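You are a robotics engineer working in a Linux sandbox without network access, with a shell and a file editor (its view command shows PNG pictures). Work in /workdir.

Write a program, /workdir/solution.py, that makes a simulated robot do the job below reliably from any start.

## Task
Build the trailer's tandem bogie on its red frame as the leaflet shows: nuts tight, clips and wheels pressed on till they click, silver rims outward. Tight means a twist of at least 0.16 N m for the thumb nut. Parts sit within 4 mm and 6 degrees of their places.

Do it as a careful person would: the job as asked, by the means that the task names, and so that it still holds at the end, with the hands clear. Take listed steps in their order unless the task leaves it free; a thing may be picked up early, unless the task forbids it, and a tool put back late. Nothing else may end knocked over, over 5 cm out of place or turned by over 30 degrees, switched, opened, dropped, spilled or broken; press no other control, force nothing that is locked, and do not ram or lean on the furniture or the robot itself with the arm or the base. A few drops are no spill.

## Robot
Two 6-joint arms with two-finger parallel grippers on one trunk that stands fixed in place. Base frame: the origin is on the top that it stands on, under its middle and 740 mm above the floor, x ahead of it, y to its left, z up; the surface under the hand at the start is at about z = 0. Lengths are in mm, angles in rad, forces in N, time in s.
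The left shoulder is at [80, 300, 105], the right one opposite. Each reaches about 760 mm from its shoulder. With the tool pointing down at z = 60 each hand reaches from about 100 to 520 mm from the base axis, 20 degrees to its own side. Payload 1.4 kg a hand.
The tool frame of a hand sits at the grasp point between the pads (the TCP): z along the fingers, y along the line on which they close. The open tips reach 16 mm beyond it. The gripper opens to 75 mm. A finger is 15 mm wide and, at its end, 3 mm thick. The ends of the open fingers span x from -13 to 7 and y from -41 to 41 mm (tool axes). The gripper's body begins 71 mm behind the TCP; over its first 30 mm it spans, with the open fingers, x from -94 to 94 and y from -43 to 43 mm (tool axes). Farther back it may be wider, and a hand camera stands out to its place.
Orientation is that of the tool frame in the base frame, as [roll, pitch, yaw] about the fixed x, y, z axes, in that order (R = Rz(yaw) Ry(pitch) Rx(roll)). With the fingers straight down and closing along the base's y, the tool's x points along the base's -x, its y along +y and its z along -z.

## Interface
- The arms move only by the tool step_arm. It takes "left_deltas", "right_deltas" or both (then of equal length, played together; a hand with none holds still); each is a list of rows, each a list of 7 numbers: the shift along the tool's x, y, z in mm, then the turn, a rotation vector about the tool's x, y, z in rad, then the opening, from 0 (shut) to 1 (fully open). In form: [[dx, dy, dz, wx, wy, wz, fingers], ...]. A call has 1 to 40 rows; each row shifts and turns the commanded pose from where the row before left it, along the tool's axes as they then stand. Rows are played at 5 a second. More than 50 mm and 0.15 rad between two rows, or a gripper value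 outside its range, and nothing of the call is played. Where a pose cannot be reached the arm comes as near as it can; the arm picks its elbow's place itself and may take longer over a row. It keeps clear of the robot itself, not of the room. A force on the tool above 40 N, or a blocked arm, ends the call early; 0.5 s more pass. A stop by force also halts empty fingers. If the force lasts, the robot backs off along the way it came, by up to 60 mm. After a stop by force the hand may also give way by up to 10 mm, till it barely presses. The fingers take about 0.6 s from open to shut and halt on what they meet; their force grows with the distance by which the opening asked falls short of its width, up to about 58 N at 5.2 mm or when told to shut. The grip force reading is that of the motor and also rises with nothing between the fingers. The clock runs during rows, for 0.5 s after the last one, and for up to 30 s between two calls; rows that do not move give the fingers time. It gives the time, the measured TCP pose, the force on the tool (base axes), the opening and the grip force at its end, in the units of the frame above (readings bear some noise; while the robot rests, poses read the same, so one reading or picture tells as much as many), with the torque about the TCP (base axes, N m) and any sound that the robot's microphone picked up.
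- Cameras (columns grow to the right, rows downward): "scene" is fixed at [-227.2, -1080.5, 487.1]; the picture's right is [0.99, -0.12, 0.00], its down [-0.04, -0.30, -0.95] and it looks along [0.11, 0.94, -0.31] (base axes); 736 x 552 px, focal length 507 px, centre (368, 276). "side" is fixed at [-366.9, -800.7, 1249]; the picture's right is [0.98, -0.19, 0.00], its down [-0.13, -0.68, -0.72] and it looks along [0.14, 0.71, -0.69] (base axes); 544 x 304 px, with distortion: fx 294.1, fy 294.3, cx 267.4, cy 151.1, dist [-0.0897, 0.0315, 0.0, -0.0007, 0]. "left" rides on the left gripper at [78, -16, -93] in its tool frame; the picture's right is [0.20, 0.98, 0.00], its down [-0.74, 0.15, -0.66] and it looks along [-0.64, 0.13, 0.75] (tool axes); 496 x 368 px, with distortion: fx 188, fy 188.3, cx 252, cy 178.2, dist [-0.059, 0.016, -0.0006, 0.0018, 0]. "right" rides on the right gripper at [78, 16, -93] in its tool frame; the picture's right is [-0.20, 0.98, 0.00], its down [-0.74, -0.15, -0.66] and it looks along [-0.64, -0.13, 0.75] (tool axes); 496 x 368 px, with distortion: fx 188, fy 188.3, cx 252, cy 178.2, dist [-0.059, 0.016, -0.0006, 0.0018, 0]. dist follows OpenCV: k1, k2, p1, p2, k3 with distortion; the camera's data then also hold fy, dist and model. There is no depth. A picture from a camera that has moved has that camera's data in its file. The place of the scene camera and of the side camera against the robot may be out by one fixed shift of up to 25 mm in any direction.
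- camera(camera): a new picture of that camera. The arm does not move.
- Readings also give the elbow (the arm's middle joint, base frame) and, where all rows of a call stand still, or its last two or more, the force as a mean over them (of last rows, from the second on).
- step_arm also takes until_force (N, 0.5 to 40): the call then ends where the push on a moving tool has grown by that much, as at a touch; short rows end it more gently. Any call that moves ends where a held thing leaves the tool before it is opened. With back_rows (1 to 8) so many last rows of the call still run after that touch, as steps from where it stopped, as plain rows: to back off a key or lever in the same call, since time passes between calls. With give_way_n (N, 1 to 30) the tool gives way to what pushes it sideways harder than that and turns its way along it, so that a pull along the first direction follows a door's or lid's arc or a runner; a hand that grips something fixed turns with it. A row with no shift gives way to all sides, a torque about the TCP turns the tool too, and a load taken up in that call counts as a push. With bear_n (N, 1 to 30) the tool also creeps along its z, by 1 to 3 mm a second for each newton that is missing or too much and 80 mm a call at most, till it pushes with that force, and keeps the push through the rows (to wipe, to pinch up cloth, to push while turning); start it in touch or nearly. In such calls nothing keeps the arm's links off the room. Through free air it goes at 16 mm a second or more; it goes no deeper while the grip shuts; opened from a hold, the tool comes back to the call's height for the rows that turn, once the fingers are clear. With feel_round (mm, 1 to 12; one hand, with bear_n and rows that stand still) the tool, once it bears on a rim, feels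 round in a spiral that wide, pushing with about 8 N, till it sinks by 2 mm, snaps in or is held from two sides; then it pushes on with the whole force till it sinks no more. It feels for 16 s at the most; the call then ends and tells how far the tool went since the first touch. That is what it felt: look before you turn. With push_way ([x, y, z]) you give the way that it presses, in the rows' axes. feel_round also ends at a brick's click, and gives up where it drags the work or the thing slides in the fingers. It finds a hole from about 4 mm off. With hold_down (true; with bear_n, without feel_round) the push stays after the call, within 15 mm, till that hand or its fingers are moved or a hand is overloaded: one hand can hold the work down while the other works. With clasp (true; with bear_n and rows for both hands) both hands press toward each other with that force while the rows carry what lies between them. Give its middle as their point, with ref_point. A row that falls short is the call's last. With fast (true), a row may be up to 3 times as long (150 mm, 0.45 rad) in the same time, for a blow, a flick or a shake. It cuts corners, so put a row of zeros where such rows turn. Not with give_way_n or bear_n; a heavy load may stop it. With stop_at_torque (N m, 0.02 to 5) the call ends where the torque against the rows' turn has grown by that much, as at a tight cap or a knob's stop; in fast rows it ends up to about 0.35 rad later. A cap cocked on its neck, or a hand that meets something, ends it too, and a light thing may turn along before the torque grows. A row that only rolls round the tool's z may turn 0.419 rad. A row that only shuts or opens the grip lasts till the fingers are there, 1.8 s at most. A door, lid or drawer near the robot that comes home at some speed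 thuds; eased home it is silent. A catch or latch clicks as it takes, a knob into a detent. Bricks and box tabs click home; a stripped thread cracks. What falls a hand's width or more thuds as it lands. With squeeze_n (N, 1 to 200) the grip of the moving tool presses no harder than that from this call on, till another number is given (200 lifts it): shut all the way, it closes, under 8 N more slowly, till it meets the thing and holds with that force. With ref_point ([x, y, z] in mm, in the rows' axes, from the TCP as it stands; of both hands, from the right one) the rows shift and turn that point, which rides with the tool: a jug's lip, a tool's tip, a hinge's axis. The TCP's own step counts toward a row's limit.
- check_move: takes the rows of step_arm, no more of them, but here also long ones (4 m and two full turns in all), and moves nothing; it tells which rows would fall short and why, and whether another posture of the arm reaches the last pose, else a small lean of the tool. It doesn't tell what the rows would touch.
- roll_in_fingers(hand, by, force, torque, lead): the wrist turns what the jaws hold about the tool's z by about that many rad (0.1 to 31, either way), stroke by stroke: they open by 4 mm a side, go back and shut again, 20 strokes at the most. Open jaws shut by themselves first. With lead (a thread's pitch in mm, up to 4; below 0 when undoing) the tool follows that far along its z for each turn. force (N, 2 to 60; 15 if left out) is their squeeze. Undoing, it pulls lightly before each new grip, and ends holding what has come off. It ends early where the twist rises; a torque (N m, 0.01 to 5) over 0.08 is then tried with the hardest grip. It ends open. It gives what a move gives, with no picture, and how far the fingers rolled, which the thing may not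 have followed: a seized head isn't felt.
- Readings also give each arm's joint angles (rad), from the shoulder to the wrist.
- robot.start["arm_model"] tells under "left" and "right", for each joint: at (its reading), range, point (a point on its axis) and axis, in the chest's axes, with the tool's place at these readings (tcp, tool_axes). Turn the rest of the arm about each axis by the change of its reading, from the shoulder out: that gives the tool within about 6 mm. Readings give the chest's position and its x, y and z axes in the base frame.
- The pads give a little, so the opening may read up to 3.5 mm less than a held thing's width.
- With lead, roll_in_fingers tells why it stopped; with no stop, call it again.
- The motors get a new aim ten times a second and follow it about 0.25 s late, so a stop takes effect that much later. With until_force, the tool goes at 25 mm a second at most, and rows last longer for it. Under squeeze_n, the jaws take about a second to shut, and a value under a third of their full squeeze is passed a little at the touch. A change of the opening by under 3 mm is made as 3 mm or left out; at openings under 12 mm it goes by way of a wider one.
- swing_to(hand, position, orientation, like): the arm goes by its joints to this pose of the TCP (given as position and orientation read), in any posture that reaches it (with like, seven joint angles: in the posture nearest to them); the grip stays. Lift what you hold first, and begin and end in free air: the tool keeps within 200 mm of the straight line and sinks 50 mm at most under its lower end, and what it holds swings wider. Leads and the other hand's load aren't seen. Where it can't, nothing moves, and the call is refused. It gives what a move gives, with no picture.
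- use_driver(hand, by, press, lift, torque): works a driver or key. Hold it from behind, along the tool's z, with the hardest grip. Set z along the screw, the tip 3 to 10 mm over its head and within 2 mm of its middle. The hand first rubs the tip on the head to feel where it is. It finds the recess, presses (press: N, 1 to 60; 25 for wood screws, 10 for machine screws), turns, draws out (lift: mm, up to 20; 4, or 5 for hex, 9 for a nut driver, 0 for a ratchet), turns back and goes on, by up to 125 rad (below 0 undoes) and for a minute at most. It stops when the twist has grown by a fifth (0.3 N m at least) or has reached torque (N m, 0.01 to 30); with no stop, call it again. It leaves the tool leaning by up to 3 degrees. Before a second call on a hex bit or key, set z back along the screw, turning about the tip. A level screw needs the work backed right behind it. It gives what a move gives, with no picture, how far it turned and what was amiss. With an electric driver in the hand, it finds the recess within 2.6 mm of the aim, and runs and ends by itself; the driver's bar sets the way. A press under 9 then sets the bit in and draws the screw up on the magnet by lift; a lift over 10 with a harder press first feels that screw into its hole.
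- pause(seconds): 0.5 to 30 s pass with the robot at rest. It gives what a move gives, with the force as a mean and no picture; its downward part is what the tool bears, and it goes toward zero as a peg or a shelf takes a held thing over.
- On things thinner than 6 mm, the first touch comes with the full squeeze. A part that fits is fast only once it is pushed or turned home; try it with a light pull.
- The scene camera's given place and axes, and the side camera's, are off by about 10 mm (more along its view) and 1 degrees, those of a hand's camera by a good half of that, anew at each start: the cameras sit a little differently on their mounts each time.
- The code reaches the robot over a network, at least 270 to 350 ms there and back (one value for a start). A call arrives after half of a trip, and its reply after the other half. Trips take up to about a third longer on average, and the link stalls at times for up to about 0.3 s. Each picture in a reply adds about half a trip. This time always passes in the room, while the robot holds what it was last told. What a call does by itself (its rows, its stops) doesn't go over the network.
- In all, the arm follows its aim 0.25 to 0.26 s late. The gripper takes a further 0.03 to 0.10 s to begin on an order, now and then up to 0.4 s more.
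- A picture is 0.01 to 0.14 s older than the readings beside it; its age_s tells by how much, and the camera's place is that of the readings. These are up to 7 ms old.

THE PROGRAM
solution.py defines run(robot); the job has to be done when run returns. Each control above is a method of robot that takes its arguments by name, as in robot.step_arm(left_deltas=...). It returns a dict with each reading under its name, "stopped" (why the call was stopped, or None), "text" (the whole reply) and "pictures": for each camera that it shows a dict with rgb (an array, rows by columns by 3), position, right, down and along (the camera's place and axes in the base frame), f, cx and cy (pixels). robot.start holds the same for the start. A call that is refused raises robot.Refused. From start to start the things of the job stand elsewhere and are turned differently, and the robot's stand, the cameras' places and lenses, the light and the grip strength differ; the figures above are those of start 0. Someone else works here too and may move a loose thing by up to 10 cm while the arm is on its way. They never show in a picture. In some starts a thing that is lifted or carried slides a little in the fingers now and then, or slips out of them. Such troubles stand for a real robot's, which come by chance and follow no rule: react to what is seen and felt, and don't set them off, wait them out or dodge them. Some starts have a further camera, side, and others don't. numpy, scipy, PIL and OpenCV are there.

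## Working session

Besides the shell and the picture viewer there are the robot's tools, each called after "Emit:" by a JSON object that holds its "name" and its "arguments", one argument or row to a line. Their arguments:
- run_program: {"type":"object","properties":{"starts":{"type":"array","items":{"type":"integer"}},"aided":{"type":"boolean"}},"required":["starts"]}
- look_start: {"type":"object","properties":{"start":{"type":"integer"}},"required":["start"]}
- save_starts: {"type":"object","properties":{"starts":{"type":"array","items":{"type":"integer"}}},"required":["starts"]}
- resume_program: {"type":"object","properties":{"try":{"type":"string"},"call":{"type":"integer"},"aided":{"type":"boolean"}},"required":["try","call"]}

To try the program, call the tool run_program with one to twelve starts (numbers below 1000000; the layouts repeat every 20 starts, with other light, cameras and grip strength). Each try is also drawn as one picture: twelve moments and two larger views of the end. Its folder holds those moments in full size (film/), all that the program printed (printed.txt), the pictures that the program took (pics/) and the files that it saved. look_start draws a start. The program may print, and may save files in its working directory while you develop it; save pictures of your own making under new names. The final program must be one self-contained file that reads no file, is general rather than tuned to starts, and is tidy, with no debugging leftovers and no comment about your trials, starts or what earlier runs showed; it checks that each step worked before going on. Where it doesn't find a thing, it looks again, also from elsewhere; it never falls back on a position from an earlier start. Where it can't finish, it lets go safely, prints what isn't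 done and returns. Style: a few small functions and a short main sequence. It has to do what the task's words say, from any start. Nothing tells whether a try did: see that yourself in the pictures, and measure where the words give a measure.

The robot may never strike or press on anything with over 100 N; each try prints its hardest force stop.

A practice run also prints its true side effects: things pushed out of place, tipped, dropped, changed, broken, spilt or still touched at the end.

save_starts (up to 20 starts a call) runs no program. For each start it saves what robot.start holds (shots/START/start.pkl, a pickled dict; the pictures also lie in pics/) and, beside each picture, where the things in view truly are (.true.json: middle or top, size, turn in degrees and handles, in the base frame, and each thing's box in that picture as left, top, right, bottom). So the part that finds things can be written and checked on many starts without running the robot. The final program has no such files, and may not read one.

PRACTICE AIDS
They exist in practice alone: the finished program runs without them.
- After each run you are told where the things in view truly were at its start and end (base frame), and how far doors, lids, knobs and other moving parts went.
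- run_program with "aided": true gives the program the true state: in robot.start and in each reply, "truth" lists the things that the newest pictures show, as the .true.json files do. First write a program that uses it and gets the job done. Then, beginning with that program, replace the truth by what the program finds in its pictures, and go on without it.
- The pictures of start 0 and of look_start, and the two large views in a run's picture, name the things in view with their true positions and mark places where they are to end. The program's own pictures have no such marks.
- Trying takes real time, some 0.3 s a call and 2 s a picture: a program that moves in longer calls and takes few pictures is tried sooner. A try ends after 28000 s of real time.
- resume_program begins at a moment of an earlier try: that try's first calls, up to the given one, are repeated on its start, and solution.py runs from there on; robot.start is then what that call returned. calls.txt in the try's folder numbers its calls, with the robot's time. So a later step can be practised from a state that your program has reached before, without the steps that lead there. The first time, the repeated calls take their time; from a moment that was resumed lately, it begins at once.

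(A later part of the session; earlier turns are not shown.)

```bash
cd /workdir; ls; ls dev; wc -l src/*
```

```text
dev
pics
runs
shots
solution.py
src
src_033
src_034
start0
H33.pkl
H34.pkl
V24.pkl
X0.pkl
__pycache__
base.py
bench_033_start0.pkl
bench_033_start1.pkl
bench_033_start13.pkl
bench_033_start16.pkl
bench_033_start3.pkl
bench_033_start4.pkl
bench_033_start6.pkl
bench_033_start7.pkl
bench_s0.pkl
bench_s11.pkl
bench_s14.pkl
bench_s15.pkl
bench_s18.pkl
bench_s2.pkl
bench_s5.pkl
bench_s6.pkl
bench_s8.pkl
build.py
cal0.pkl
cal11.pkl
cal14.pkl
cal15.pkl
cal18.pkl
cal2.pkl
cal5.pkl
cal6.pkl
cal8.pkl
calfit.py
cam.py
config.json
crop.py
debug.py
det.py
e1.py
e2.py
e3.py
e4.py
e5.py
e6.py
e7.py
e8.py
e8h.py
ed.py
exp.py
fin.pkl
fits.pkl
fr.py
fr0.pkl
fr2.py
geo.py
h0.pkl
h1.pkl
held.py
held2.py
hx.py
insp.py
iw.py
iw2.py
kin.py
lab.py
lay.png
lay2.py
layouts.py
lg.sh
loaderr.py
mk.py
mkheld.py
o0.txt
o1.txt
parts0.pkl
parts11.pkl
parts14.pkl
parts15.pkl
parts18.pkl
parts2.pkl
parts5.pkl
parts6.pkl
parts8.pkl
plan.py
rows.pkl
runlab.py
seat2.py
seatoff.py
self.pkl
selfc.py
show.py
sites.py
sol.py
st.py
t.py
t2.py
undefined.py
v.png
v2.png
vis.py
wh.pkl
wh.py
wp.py
xarm.py
xlib.py
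  147 src/a_geometry.py
  219 src/b_shapes.py
  210 src/c_vision.py
  105 src/d_calibration.py
  162 src/e_finding.py
   79 src/f_heights.py
  176 src/g_motion.py
  117 src/h_bench.py
  278 src/i_planning.py
  490 src/j_steps.py
 1983 total
```

```bash
cd /workdir/dev; cat e8.py e8h.py; cat lg.sh; cat config.json
```

```text
def truth(bench,tag):
    r=bench.busy.robot.camera(camera=bench.busy.side)
    log(tag,round(bench.busy.opening,1),[(t['centre'],t['tilt']) for t in r.get('truth',[]) if t['name']=='trailer wheel' and (t['centre'][2]!=50 or t['tilt']!=90)])
def lay_flat(bench):
    arm=None
    for k in range(6):
        try: arm=fetch(bench,WHEEL); break
        except Trouble as e: log('TROUBLE',e)
    part=arm.part
    spot=max([s for s in free_spots(bench.room().wide,110) if s[1]*arm.sign>-60 and s[0]>240],key=lambda s:cv2.distanceTransform((bench.room().wide==0).astype(np.uint8),2,5)[tuple((s[:2]-MAP_CORNER).astype(int))])
    yaw,lean=box(np.arange(0,360,30)*DEG,(-35*DEG,35*DEG)).T
    poses=shift(spot+52*Z)@turn(Z,yaw)@turn(X,lean)@upright(WHEEL,ON_Y)
    tools=(poses[:,None]@WHEEL.symmetries@inv(arm.held)).reshape(-1,4,4)
    c=hand_costs(bench,arm,bench.room(),tools,26,0)[0]+np.where(tools[:,2,2]<-.7,0,99)
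    arm.travel(bench.room(),tools[c.argmin()]); arm.part=None; arm.grip(75); arm.command([arm.aim]*4); arm.rise(bench.room()); truth(bench,'dropped')
    others=[p for p in bench.loose(WHEEL) if p is not part]
    bench.parts.remove(part); bench.last_seen=spot*1.; search(bench,WHEEL)
    return arm,[p for p in bench.loose(WHEEL) if p not in others][0],spot
def job(robot):
    bench = Bench(robot); BENCH[0]=bench
    for cycle in range(3):
        arm,part,spot=lay_flat(bench)
        for k in range(8):
            if len(bench.loose(WHEEL))<4: attempt(bench,search,WHEEL)
            flat=[p for p in bench.loose(WHEEL) if lies_flat(p)]
            if not flat: break
            attempt(bench,advance,WHEEL); truth(bench,'R step')
        for p in bench.loose(WHEEL):
            if p.pose[2,3]<46 and not lies_flat(p): attempt(bench,inspect,bench.busy,p)
plain_run=job
def truth(bench,tag):
    r=bench.busy.robot.camera(camera=bench.busy.side)
    log(tag,round(bench.busy.opening,1),[(t['centre'],t['tilt']) for t in r.get('truth',[]) if t['name']=='trailer wheel' and (t['centre'][2]!=50 or t['tilt']!=90)])
def lay_flat(bench):
    arm=None
    for k in range(6):
        try: arm=fetch(bench,WHEEL); break
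        except Trouble as e: log('TROUBLE',e)
    part=arm.part
    spot=max([s for s in free_spots(bench.room().wide,110) if s[1]*arm.sign>-60 and s[0]>240],key=lambda s:cv2.distanceTransform((bench.room().wide==0).astype(np.uint8),2,5)[tuple((s[:2]-MAP_CORNER).astype(int))])
    yaw,lean=box(np.arange(0,360,30)*DEG,(-35*DEG,35*DEG)).T
    poses=shift(spot+52*Z)@turn(Z,yaw)@turn(X,lean)@upright(WHEEL,ON_Y)
    tools=(poses[:,None]@WHEEL.symmetries@inv(arm.held)).reshape(-1,4,4)
    c=hand_costs(bench,arm,bench.room(),tools,26,0)[0]+np.where(tools[:,2,2]<-.7,0,99)
    arm.travel(bench.room(),tools[c.argmin()]); arm.part=None; arm.grip(75); arm.command([arm.aim]*4); arm.rise(bench.room()); truth(bench,'dropped')
    others=[p for p in bench.loose(WHEEL) if p is not part]
    bench.parts.remove(part); bench.last_seen=spot*1.; search(bench,WHEEL)
    return arm,[p for p in bench.loose(WHEEL) if p not in others][0],spot
#!/bin/sh
# lg.sh run start from to [level2]
awk -v a=$3 -v b=$4 -v l=${5:-1} '{n=$1; gsub(/[^0-9]/,"",n); d=gsub(/\./,".",$1); if (n+0>=a && n+0<=b && d<l) print}' /workdir/runs/$1_start$2/log.txt | grep -v " frame 0\.[5678]\|checkpoint\|TEXT head pan, tilt: [^|]*$\|TEXT stops so far[^|]*$\|TEXT head pan, tilt: [^|]*| stops so far[^|]*$" | sed 's/  */ /g; s/\[ /[/g; s/; the commanded pose is now the measured one//' | cut -c1-${W:-190}
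{"troubles":12,"calls":2000}
```

Emit:
{"name": "run_program", "arguments": {
  "starts": [4,13,0],
  "aided": true
}}

```text
start 4: the program ran to its end; ended at 218 s after 103 calls; force stops 0; side effects: none; picture: runs/039_start4/film.png
truly, at the start (base frame, mm): bogie frame middle [309.0, -134.0, 35.0], turned 117.0 degrees; leaf spring middle [483.0, 320.0, 11.0], turned -140.0 degrees; clamp washer middle [321.0, 66.0, 4.0], turned 52.0 degrees; leaf spring middle [537.0, 173.0, 11.0], turned -176.0 degrees; clamp washer middle [337.0, 452.0, 4.0], turned 106.0 degrees; axle middle [214.0, -403.0, 16.0], turned 147.0 degrees; axle middle [497.0, -299.0, 23.0], turned -90.0 degrees; thumb nut middle [310.0, 381.0, 6.0], turned 35.0 degrees; thumb nut middle [391.0, 99.0, 6.0], turned 164.0 degrees; trailer wheel middle [239.0, 214.0, 50.0], turned -91.0 degrees; trailer wheel middle [350.0, -277.0, 50.0], turned -91.0 degrees; trailer wheel middle [239.0, 156.0, 50.0], turned -91.0 degrees; trailer wheel middle [349.0, -335.0, 50.0], turned -91.0 degrees; axle clip middle [246.0, -2.0, 7.0], turned 97.0 degrees; axle clip middle [524.0, 3.0, 7.0], turned 153.0 degrees; axle clip middle [320.0, 316.0, 7.0], turned -53.0 degrees
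truly, at the end (base frame, mm): bogie frame middle [309.0, -134.0, 35.0], turned 117.0 degrees; leaf spring middle [483.0, 320.0, 11.0], turned -140.0 degrees; clamp washer middle [321.0, 66.0, 4.0], turned 52.0 degrees; leaf spring middle [537.0, 173.0, 11.0], turned -176.0 degrees; axle middle [214.0, -403.0, 16.0], turned 147.0 degrees; axle middle [497.0, -299.0, 23.0], turned -90.0 degrees; thumb nut middle [310.0, 381.0, 6.0], turned 35.0 degrees; thumb nut middle [391.0, 99.0, 6.0], turned 164.0 degrees; trailer wheel middle [333.0, 162.0, 13.0], turned -160.0 degrees; trailer wheel middle [350.0, -277.0, 50.0], turned -91.0 degrees; trailer wheel middle [238.0, 156.0, 50.0], turned -160.0 degrees; trailer wheel middle [349.0, -335.0, 50.0], turned -91.0 degrees; axle clip middle [246.0, -2.0, 7.0], turned 97.0 degrees; axle clip middle [524.0, 3.0, 7.0], turned 153.0 degrees; axle clip middle [320.0, 316.0, 7.0], turned -53.0 degrees; axle clip middle [262.0, 83.0, 7.0], turned 123.0 degrees
choose_drop(bench, arm)
                 ~~~~~~~~~~~^^^^^^^^^^^^
  File "solution.py", line 1385, in choose_drop
    direct, tool = seat_costs(bench, arm, room, kind, [part.bound], grip[None, None], width, arm.grasp.mounts)
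                   ~~~~~~~~~~^^^^^^^^^^^^^^^^^^^^^^^^^^^^^^^^^^^^^^^^^^^^^^^^^^^^^^^^^^^^^^^^^^^^^^^^^^^^^^^^^
  File "solution.py", line 1268, in seat_costs
    poses = bench.frame @ kind.seats[seats]
                          ~~~~~~~~~~^^^^^^^
IndexError: only integers, slices (`:`), ellipsis (`...`), numpy.newaxis (`None`) and integer or boolean arrays are valid indices

cpu 61 calls 103 troubles 1

start 13: the program ran to its end; ended at 1511 s after 724 calls; force stops 0; side effects: none; picture: runs/039_start13/film.png
truly, at the start (base frame, mm): bogie frame middle [304.0, -75.0, 35.0], turned 94.0 degrees; leaf spring middle [435.0, 446.0, 11.0], turned 23.0 degrees; clamp washer middle [196.0, 283.0, 4.0], turned 12.0 degrees; leaf spring middle [354.0, 76.0, 11.0], turned -71.0 degrees; clamp washer middle [138.0, 197.0, 4.0], turned 15.0 degrees; axle middle [405.0, -271.0, 23.0], turned -56.0 degrees; axle middle [445.0, -245.0, 23.0], turned -56.0 degrees; thumb nut middle [507.0, 343.0, 6.0], turned -50.0 degrees; thumb nut middle [461.0, 66.0, 6.0], turned -42.0 degrees; trailer wheel middle [276.0, 271.0, 50.0], turned -86.0 degrees; trailer wheel middle [262.0, -275.0, 50.0], turned -73.0 degrees; trailer wheel middle [280.0, 213.0, 50.0], turned -86.0 degrees; trailer wheel middle [279.0, -330.0, 50.0], turned -73.0 degrees; axle clip middle [150.0, 63.0, 7.0], turned -80.0 degrees; axle clip middle [356.0, 284.0, 7.0], turned -9.0 degrees; axle clip middle [457.0, 338.0, 7.0], turned -159.0 degrees
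truly, at the end (base frame, mm): bogie frame middle [304.0, -75.0, 35.0], turned 94.0 degrees; leaf spring middle [435.0, 446.0, 11.0], turned 23.0 degrees; clamp washer middle [196.0, 283.0, 4.0], turned 12.0 degrees; leaf spring middle [354.0, 76.0, 11.0], turned -71.0 degrees; clamp washer middle [138.0, 197.0, 4.0], turned 15.0 degrees; axle middle [405.0, -271.0, 23.0], turned -56.0 degrees; axle middle [445.0, -245.0, 23.0], turned -56.0 degrees; thumb nut middle [461.0, 66.0, 6.0], turned -42.0 degrees; trailer wheel middle [259.0, 143.0, 13.0], turned 175.0 degrees; trailer wheel middle [257.0, -216.0, 24.0], turned 94.0 degrees; trailer wheel middle [341.0, -4.0, 43.0], turned -176.0 degrees; trailer wheel middle [450.0, -12.0, 26.0], turned 33.0 degrees; axle clip middle [150.0, 63.0, 7.0], turned -80.0 degrees; axle clip middle [356.0, 284.0, 7.0], turned -9.0 degrees; axle clip middle [210.0, 77.0, 7.0], turned -3.0 degrees; blue plug middle [140.0, 622.0, 6.0], turned -90.0 degrees
cpu 101 calls 724 troubles 13

start 0: the program ran to its end; ended at 1583 s after 737 calls; force stops 0; side effects: none; picture: runs/039_start0/film.png
truly, at the start (base frame, mm): bogie frame middle [296.0, -6.0, 35.0], turned -89.0 degrees; leaf spring middle [484.0, 436.0, 11.0], turned 146.0 degrees; clamp washer middle [536.0, 302.0, 4.0], turned 71.0 degrees; leaf spring middle [263.0, 142.0, 11.0], turned 58.0 degrees; clamp washer middle [412.0, 546.0, 4.0], turned 48.0 degrees; axle middle [236.0, -311.0, 16.0], turned -2.0 degrees; axle middle [444.0, -175.0, 23.0], turned -95.0 degrees; thumb nut middle [477.0, 40.0, 6.0], turned -29.0 degrees; thumb nut middle [482.0, -54.0, 6.0], turned 23.0 degrees; trailer wheel middle [243.0, 324.0, 50.0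], turned -96.0 degrees; trailer wheel middle [259.0, -117.0, 50.0], turned -105.0 degrees; trailer wheel middle [237.0, 267.0, 50.0], turned -96.0 degrees; trailer wheel middle [244.0, -173.0, 50.0], turned -105.0 degrees; axle clip middle [316.0, 315.0, 7.0], turned -34.0 degrees; axle clip middle [223.0, 420.0, 7.0], turned -148.0 degrees; axle clip middle [598.0, 330.0, 7.0], turned 138.0 degrees
truly, at the end (base frame, mm): bogie frame middle [296.0, -6.0, 35.0], turned -88.0 degrees; leaf spring middle [484.0, 436.0, 11.0], turned 146.0 degrees; leaf spring middle [263.0, 142.0, 11.0], turned 58.0 degrees; axle middle [236.0, -311.0, 16.0], turned -2.0 degrees; axle middle [444.0, -175.0, 23.0], turned -95.0 degrees; thumb nut middle [477.0, 40.0, 6.0], turned -29.0 degrees; thumb nut middle [482.0, -54.0, 6.0], turned 23.0 degrees; trailer wheel middle [303.0, 198.0, 13.0], turned 174.0 degrees; trailer wheel middle [338.0, -73.0, 43.0], turned 1.0 degrees; trailer wheel middle [424.0, 124.0, 13.0], turned 152.0 degrees; trailer wheel middle [380.0, -307.0, 13.0], turned -61.0 degrees; axle clip middle [316.0, 315.0, 7.0], turned -34.0 degrees; axle clip middle [223.0, 420.0, 7.0], turned -148.0 degrees; axle clip middle [281.0, 453.0, 7.0], turned -55.0 degrees; wheel cradle middle [251.0, -145.0, 11.0], turned -105.0 degrees; wheel cradle middle [240.0, 295.0, 11.0], turned -96.0 degrees
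cpu 97 calls 737 troubles 13
```

```bash
cd /workdir; cat src/a_geometry.py src/g_motion.py src/h_bench.py
```

```text
"""Builds the trailer's tandem bogie: springs, washers, thumb nuts, axles, clips, wheels.

Both hand cameras survey the table and calibrate the arms on the red frame. Every part is
found by fitting its shape to pictures, gripped in a way that both its pick and its seat allow
(by way of a free spot on the table if need be), put on, and checked in a picture.
Lengths are in mm, angles in rad; a pose is a 4 x 4 matrix, and most functions take stacks.
"""
import itertools
from collections import namedtuple
from contextlib import contextmanager, suppress
from copy import copy
from functools import cache

import cv2
import numpy as np
from scipy.ndimage import gaussian_filter1d
from scipy.optimize import least_squares, linear_sum_assignment
from scipy.spatial import ConvexHull
from scipy.spatial.transform import Rotation

RNG = np.random.default_rng(0)
DEG = np.pi / 180
X, Y, Z = np.eye(3)


# ---------------------------------------------------------------- poses and kinematics

def shift(p):
    p = np.asarray(p, float)
    T = np.zeros(p.shape[:-1] + (4, 4)) + np.eye(4)
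    T[..., :3, 3] = p
    return T


def twist(x):
    """The pose of a shift and a rotation vector, given as six numbers."""
    x = np.asarray(x, float)
    T = shift(x[..., :3])
    T[..., :3, :3] = Rotation.from_rotvec(x[..., 3:].reshape(-1, 3)).as_matrix().reshape(x.shape[:-1] + (3, 3))
    return T


def untwist(T):
    w = Rotation.from_matrix(T[..., :3, :3].reshape(-1, 3, 3)).as_rotvec()
    return np.concatenate([T[..., :3, 3], w.reshape(T.shape[:-2] + (3,))], -1)


def turn(axis, angle):
    """The turn about X, Y or Z."""
    k = int(np.argmax(axis))
    i, j = (k + 1) % 3, (k + 2) % 3
    T = np.zeros(np.shape(angle) + (4, 4)) + np.eye(4)
    T[..., i, i] = T[..., j, j] = np.cos(angle)
    T[..., j, i] = np.sin(angle)
    T[..., i, j] = -T[..., j, i]
    return T


def inv(T):
    out = np.zeros(T.shape) + np.eye(4)
    out[..., :3, :3] = T[..., :3, :3].swapaxes(-1, -2)
    out[..., :3, 3:] = -out[..., :3, :3] @ T[..., :3, 3:]
    return out


def apply(T, points):
    return np.asarray(points, T.dtype) @ T[..., :3, :3].swapaxes(-1, -2) + T[..., None, :3, 3]


def place(T):
    return T[..., :3, 3]


def lying(x, y, yaw, z=0):
    return shift(np.stack(np.broadcast_arrays(x, y, z), -1)) @ turn(Z, yaw)


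def heading(v):
    return np.arctan2(v[1], v[0])


def nudge(T, x):
    """A pose shifted, and turned about its own origin, by six numbers in the outer frame's axes."""
    return shift(place(T)) @ twist(x) @ shift(-place(T)) @ T


def difference(A, B):
    """The nudge that takes the pose B to A."""
    return np.concatenate([place(A) - place(B), untwist(A @ inv(B))[..., 3:]], -1)


def doubts(shifts, degrees):
    """The sizes of a nudge's six numbers."""
    return np.r_[np.broadcast_to(shifts, 3), np.broadcast_to(degrees, 3) * DEG]


def length(v):
    return np.linalg.norm(v, axis=-1)


def unit(v):
    return v / (length(v)[..., None] + 1e-12)


def to_segment(points, a, b):
    along = (((points - a) * (b - a)).sum(-1) / ((b - a) ** 2).sum(-1)).clip(0, 1)
    return length(points - a - along[..., None] * (b - a))


JOINT_AXES = Z, Y, Y, Y, X, Z
LINKS = shift([[0, 0, 0], [20, 0, 0], [0, 0, 264], [-60, 0, 245], [0, 0, 74], [0, 0, 0]])
TOOL = shift([44, 0, 166.3])
LOWER = np.array([-2.5, -1.536, .4, -1.536, -1.536, -2.059])
UPPER = np.array([2.5, 2.059, 3.054, 1.536, 1.536, 2.059])


def chain(q):
    """The poses of the six joints and of the tool, from the shoulder."""
    poses = [np.eye(4)]
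    for k, axis in enumerate(JOINT_AXES):
        poses.append(poses[-1] @ LINKS[k] @ turn(axis, q[..., k]))
    return poses[1:] + [poses[-1] @ TOOL]


def forward(q):
    return chain(q)[-1]


def inverse(T):
    """The joint angles for a tool pose given from the shoulder; beyond their limits where it is out of reach."""
    wrist = place(T @ inv(TOOL))
    pan = np.arctan2(wrist[..., 1], wrist[..., 0])
    M = turn(Z, -pan) @ T
    roll, pitch = -np.arcsin(np.clip(M[..., 1, 2], -1, 1)), np.arctan2(M[..., 0, 2], M[..., 2, 2]) % (2 * np.pi)
    M = turn(X, -roll) @ turn(Y, -pitch) @ M
    out, up = length(wrist[..., :2]) - 20 - 74 * np.sin(pitch), wrist[..., 2] - 74 * np.cos(pitch)
    upper, fore = 264, np.hypot(60, 245)
    cosine = (out ** 2 + up ** 2 - upper ** 2 - fore ** 2) / (2 * upper * fore)
    bend = np.arccos(np.clip(cosine, -1, 1))
    lift = np.arctan2(out, up) - np.arctan2(fore * np.sin(bend), upper + fore * np.cos(bend))
    elbow = bend + np.arctan2(60, 245)
    return np.stack([pan, lift, elbow, pitch - lift - elbow, roll, np.arctan2(M[..., 1, 0], M[..., 0, 0])], -1)


def leeway(q):
    """How far the joints are from their nearest limit; negative where out of reach."""
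    return np.minimum(q - LOWER, UPPER - q).min(-1)
# ---------------------------------------------------------------- moving

class Trouble(Exception):
    """A step didn't work."""


STIFFNESS = np.array([80, 80, 80, 10, 10, 10]) * 1000
PLAY = np.array([.25, .72, .6, .5, .47, .36]) * DEG
PARKED = np.array([[60, -300, 0], [40, -230, 360]])
POLE = (0 * Z, np.array([-84, 0, 400]), 43), (0 * Z, 42 * Z, 78)
HAND_CORNERS = np.array([(x, y * s, z) for x, y, z in ((-77, 44, -68), (-2, 51, -76), (0, 43, 0), (-44, 0, -172))
                         for s in (-1, 1)])
RISES = np.array([0, 2, 6, 12, 20, 30, 45, 60, 80, 100, 125])


def subdivided(path):
    """The joint angles along a path, near enough to one another for a row each."""
    out = [path[:1]]
    for a, b in zip(path, path[1:]):
        poses = forward(np.linspace(a, b, 9))
        steps = 8 * untwist(inv(poses[:-1]) @ poses[1:])
        rows = max(length(steps[:, :3]).max() / 35, length(steps[:, 3:]).max() / .14, abs(b - a).max() / .14)
        out.append(np.linspace(a, b, int(rows) + 2)[1:])
    return np.concatenate(out)


class Arm(Mechanism):
    """One arm of the robot. Friction leaves each joint behind its aim, so the aim leads by the joint's play."""

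    def __init__(self, robot, side):
        super().__init__(side)
        self.robot, self.fingers, self.sounds = robot, WIDEST, ""
        self.part = self.held = self.taken = self.grasp = None
        self.note(robot.start)
        self.aim = self.read

    @property
    def pose(self):
        return self.tool(self.q)

    def note(self, reply):
        self.read, self.q = self.read_joints(reply)
        self.opening, self.force, self.torque = (reply[f"{self.side}_{key}"] for key in ("opening", "force", "wrist_torque"))
        self.sounds += str(reply.get("heard", ""))

    def command(self, aims, **options):
        """Takes the motors' aim through these joint angles."""
        aims = np.clip(aims, LOWER + .015, UPPER - .015)
        poses = forward(subdivided(np.array([self.aim, *aims])))
        rows = np.c_[untwist(inv(poses[:-1]) @ poses[1:]), np.full(len(poses) - 1, self.fingers / WIDEST)]
        for k in range(0, len(rows), 40):
            try:
                reply = self.robot.step_arm(**{self.side + "_deltas": rows[k:k + 40].tolist()}, **options)
            except self.robot.Refused as refusal:
                raise Trouble(refusal)
            self.note(reply)
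            if reply["stopped"] or "out of reach" in reply["text"] or "now the measured" in reply["text"]:
                self.aim_here(reply)
                raise Trouble(reply["stopped"] or "the arm fell short")
        self.aim = aims[-1]

    def aim_here(self, reply):
        """After a stop the motors' aim isn't known, so it is set to where the arm stands."""
        self.aim = self.read
        position, orientation, like = (reply[f"{self.side}_{key}"] for key in ("position", "orientation", "joint angles"))
        with suppress(self.robot.Refused):
            self.note(self.robot.swing_to(hand=self.side, position=position, orientation=orientation, like=like))
        log("resync", difference(forward(self.read), forward(self.aim))[:3], leeway(self.read) / DEG)  #D

    def follow(self, path, **options):
        """Takes the joints through these angles."""
        lead, aims = self.aim - self.read, []
        for before, q in zip([self.q, *path], path):
            way = np.sign(q - before)
            sag = lead - lead.clip(-1.3 * PLAY, 1.3 * PLAY)
            moving = sag + way * np.maximum(way * (lead - sag), .75 * PLAY)
            lead = np.where(abs(q - before) > .07 * DEG, moving, sag + .7 * (lead - sag))
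            aims.append(q + self.read - self.q + lead)
        self.command(aims, **options)

    def relax(self):
        """Stops pressing."""
        self.command(np.linspace(self.aim, self.read, 4)[1:])

    def grip(self, opening, squeeze=200):
        self.fingers = min(opening, WIDEST)
        self.command([self.aim], squeeze_n=squeeze)

    def look(self):
        reply = self.robot.camera(camera=self.side)
        self.sounds += str(reply.get("heard", ""))
        keep_picture(self, reply)  #D
        return View(self, reply["pictures"][self.side], self.q, self.opening)

    def solved(self, T):
        q = self.joints(T)
        if (leeway(q) < 0).any():
            raise Trouble("a pose is out of reach")
        return q

    def settle(self, T, within=.8, tries=6):
        """Corrects till the pads are where a tool pose puts them."""
        for _ in range(tries):
            miss = difference(self.pose @ shift(PAD), T @ shift(PAD))
            if length(miss[:3]) < within and length(miss[3:]) < within * DEG:
                break
            self.follow([self.solved(T)])
        log("settle", _, miss[:3], miss[3:] / DEG, level=2)  #D

    def creep(self, T, way, step):
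        """Goes straight along a direction to a tool pose, by small steps till it stalls; returns what is left."""
        left = [np.inf] * 3 + [(place(T) - place(self.pose)) @ way]
        while left[-1] > .7 and left[-1] < left[-4] - 1:
            self.follow([self.solved(shift(-way * max(left[-1] - step, 0)) @ T)])
            left.append((place(T) - place(self.pose)) @ way)
            log("creep", round(left[-1], 1), difference(self.pose, T)[:3] + way * left[-1], self.force, level=3)  #D
        return left[-1]

    def press(self, force, point):
        """Pushes with a point of the tool by a force that grows, stays a while and goes again."""
        rates = place((self.tool(self.q + np.eye(6) * 1e-4) - self.pose) @ shift(point)) * 1e4
        self.command(self.read + np.outer([.2, .4, .55, .7, .8, .9, 1, 1, 1, 1, .7, .4, .15, 0], rates @ force / STIFFNESS))

    def folding(self, q):
        """The cost of the hand's coming near its own arm, the parked one or the camera's pole, or over its shoulder."""
        poses = [self.base @ T for T in chain(q + self.errors[:6])]
        points = apply(poses[-1], np.r_[HAND_CORNERS, [place(self.mount) - 21 * Z]])
        shoulder, elbow = place(poses[1])[..., None, :], place(poses[2])[..., None, :]
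        rods = [(shoulder, elbow, 66), (shoulder * [1, 1, 0], shoulder - 35 * Z, 87), (*PARKED * [1, self.sign, 1], 90), *POLE]
        gap = np.min([to_segment(points, a, b) - radius for a, b, radius in rods], 0).min(-1)
        tucked = ramp(q[..., 2], 120 * DEG, 126 * DEG) * ramp(q[..., 3], 72 * DEG, 79 * DEG)
        outward = place(inv(poses[0]) @ poses[4])[..., 0]
        return ((12 - gap).clip(0) / 4) ** 2 + 8 * tucked + (130 - outward).clip(0)

    def strain(self, tools, rise=30):
        """What it costs to take these tool poses and to rise from them; infinite out of reach."""
        q = self.joints(tools)
        margin = np.minimum(leeway(q), leeway(self.joints(shift(rise * Z) @ tools)))
        cost = 4 * ramp(margin, 18 * DEG, 3 * DEG) ** 2 + 6 * (1 + tools[..., 2, 2]) + self.folding(q)
        return np.where(margin > 3 * DEG, cost + 4 * ramp(-self.sign * tools[..., 1, 3], 60, 260), np.inf)

    def extent(self):
        """Points on the hand and on what it holds, in the tool frame."""
        load = [apply(self.held, self.part.kind.shape.skin(150)[0])] if self.part else []
        return np.concatenate([finger_points(max(self.opening, self.fingers))[::2], BODY_POINTS, *load]).astype(np.float32)

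    def riser(self, room, T):
        """The joint angles straight up from a tool pose, till the hand is clear or the arm reaches no higher."""
        needed = 20 - above(room.wide, apply(T, self.extent())).min()
        q = self.joints(shift(RISES[:np.searchsorted(RISES, needed) + 1, None] * Z) @ T)
        return q[np.cumprod(leeway(q) > 2 * DEG) > 0]

    def route(self, room, end):
        """A way by the joints, bent upward as far as the room asks."""
        bends = -abs(RNG.standard_normal((48, 2, 6))) * [0, 1, 1, 1, 0, 0] * np.linspace(0, .5, 48)[:, None, None]
        corners = np.linspace(self.q, end, 7)[[0, 1, 5, 6]] + np.pad(bends, ((0, 0), (1, 1), (0, 0)))
        corners[:, 1:3] = corners[:, 1:3].clip(LOWER + .06, UPPER - .06)
        q = np.concatenate([np.linspace(corners[:, k], corners[:, k + 1], n, axis=1) for k, n in enumerate((9, 26, 9))], 1)
        lack = (20 - above(room.wide, apply(self.tool(q).astype(np.float32), self.extent())).min(-1)).clip(0)
        trouble = lack + self.folding(q)
        cost = trouble.mean(1) + trouble.max(1) / 4 + abs(np.diff(corners, axis=1)).sum((1, 2)) / 2
        log("route", cost.argmin(), lack[cost.argmin()].max().round(), level=2 if lack[cost.argmin()].max() < 15 else 1)  #D
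        return corners[cost.argmin(), 1:]

    def rise(self, room):
        path = self.riser(room, self.pose)[1:]
        if len(path):
            self.follow(path)

    def travel(self, room, T, opening=None):
        """Goes straight up, over everything, and straight down to a tool pose."""
        self.solved(T)
        self.rise(room)
        self.fingers = self.fingers if opening is None else min(opening, WIDEST)
        down = np.r_[[self.joints(T)], self.riser(room, T)[1:]][::-1]
        self.follow([*self.route(room, down[0]), down[0], *down])
# ---------------------------------------------------------------- what is known of the table

SURVEY = np.array([[20, -20, 110, 80, -5, -10], [45, 25, 65, 75, 0, -80], [45, -15, 115, 80, 30, -110],
                   [-20, -30, 120, 65, 0, -80], [-35, -5, 95, 80, 0, -85], [-25, 5, 90, 75, -10, 65],
                   [-40, -15, 85, 80, -45, 90], [-45, 5, 105, 80, -55, 100], [-15, 15, 90, 70, -45, 90],
                   [25, 0, 110, 55, -35, 100], [35, 20, 75, 75, -10, 100]]) * DEG
PARK = np.array([-70, -20, 112, 80, 0, 0]) * DEG


def mirrored(arm, q):
    """The right arm's joint angles as they are for this arm."""
    return q * [-arm.sign, 1, 1, 1, -arm.sign, -arm.sign]


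def retire(arm):
    """Parks an arm that is high over the table."""
    with suppress(Trouble):
        arm.follow(mirrored(arm, np.array([SURVEY[0], PARK])))


def survey(arm):
    """Pictures of the arm's half of the table, the first three with open fingers."""
    views = []
    for k, q in enumerate(SURVEY):
        arm.fingers = WIDEST * (1 if k < 3 else .5 if k < 4 else 0)
        with suppress(Trouble):
            arm.follow([mirrored(arm, q)])
        views.append(arm.look())
    retire(arm)
    return views


class Bench:
    """The arms, the frame, the parts and the heights of everything else."""

    def __init__(self, robot):
        self.arms = Arm(robot, "left"), Arm(robot, "right")
        retire(self.arms[1])
        self.take_in(survey(self.arms[0]) + survey(self.arms[1]))

    def take_in(self, views):
        self.frame = calibrate(self.arms, views)
        self.parts, self.shunned, self.mistaken = [], [], []
        self.busy = self.last_seen = None
        self.step, self.frame_sought = 0, -2
        for pair in find_parts(PAIR, views, self.things(), 2):
            middle = shift(CRADLE_FLOOR * Z) @ levelled(PAIR, pair.pose)
            self.parts += [Part(WHEEL, middle @ shift(z * Z), pair.quality + .1) for z in CRADLED]
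            log("pair", show(pair.pose), round(pair.quality, 2))  #D
        for kind in 2 * (WHEEL, AXLE, SPRING, CLIP, NUT, WASHER):
            self.search(kind, views)
        self.terrain = carve(views)
        self.forget(self.things())
        open_up(self.terrain)
        cradles = [(CRADLE, lying(*wheel.pose[:2, 3], heading(wheel.pose[:, 2]))) for wheel in self.loose(WHEEL)]
        self.terrain = np.maximum(self.terrain, stamp(cradles))
        for part in self.parts:  #D
            log("found", part.kind.name, show(part.pose), round(part.quality, 2), round(part.silver, 2))  #D

    def forget(self, things):
        """Takes known things and their shadows out of the terrain."""
        for shape, T in things:
            shadow = widened(stamp([(shape, T)]), 20 if shape is WHEEL.shape else 14 if shape is FRAME else 7)
            self.terrain[(shadow > 0) & np.isin(self.terrain, LEVELS)] = 0

    def things(self, *but):
        carried = [arm.part for arm in self.arms] + list(but)
        return [(FRAME, self.frame)] + [(part.kind.shape, part.pose) for part in self.parts if part not in carried]

    def room(self, *but):
        return Room(self.terrain, self.things(*but))

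    def near(self, point, but=None):
        """The known things that may hide something near a point."""
        return [(shape, T) for shape, T in self.things(but) if length(place(T) - point) < shape.radius + 90]

    def bogie(self):
        """The frame with the parts that are known to sit on it."""
        return Assembly([(FRAME, SAME)] + [(p.kind.shape, p.kind.seats[p.seat]) for p in self.parts if p.checked])

    def unfinished(self):
        return [kind for kind in KINDS if sum(p.kind is kind and p.checked for p in self.parts) < len(kind.seats)]

    def loose(self, kind):
        return [part for part in self.parts if part.kind is kind and part.seat is None]

    def free_seats(self, kind):
        return [k for k in range(len(kind.seats)) if not any(p.kind is kind and p.seat == k for p in self.parts)]

    def search(self, kind, views):
        """Adds as many of the missing parts of a kind as the views show; surer ones oust doubtful ones."""
        doubtful = [part for part in self.parts if part.quality < .5]
        wanted = len(kind.seats) - sum(part.kind is kind and part not in doubtful for part in self.parts)
        found = find_parts(kind, views, self.things(*doubtful) + self.mistaken, wanted) if wanted else []
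        kept = distinct(found + doubtful, [], 0)
        spare = [part for part in kept if part.kind is kind][wanted:]
        self.parts = [part for part in self.parts if part not in doubtful] + [part for part in kept if part not in spare]
        for part in self.loose(WHEEL):
            if not part.silver:
                turn_silver_up(part, views, self.near(place(part.pose), part))

    def nearest_arm(self, point):
        return min(self.arms, key=lambda arm: length(place(arm.base) - point))

    def use(self, arm):
        """Parks the other arm."""
        if self.busy not in (None, arm):
            room = self.room()
            self.busy.rise(room)
            self.busy.follow(self.busy.route(room, mirrored(self.busy, PARK)))
        self.busy = arm

    def move_frame(self, T):
        self.frame = T
        for part in self.parts:
            if part.seat is not None:
                part.pose = T @ part.kind.seats[part.seat]
```

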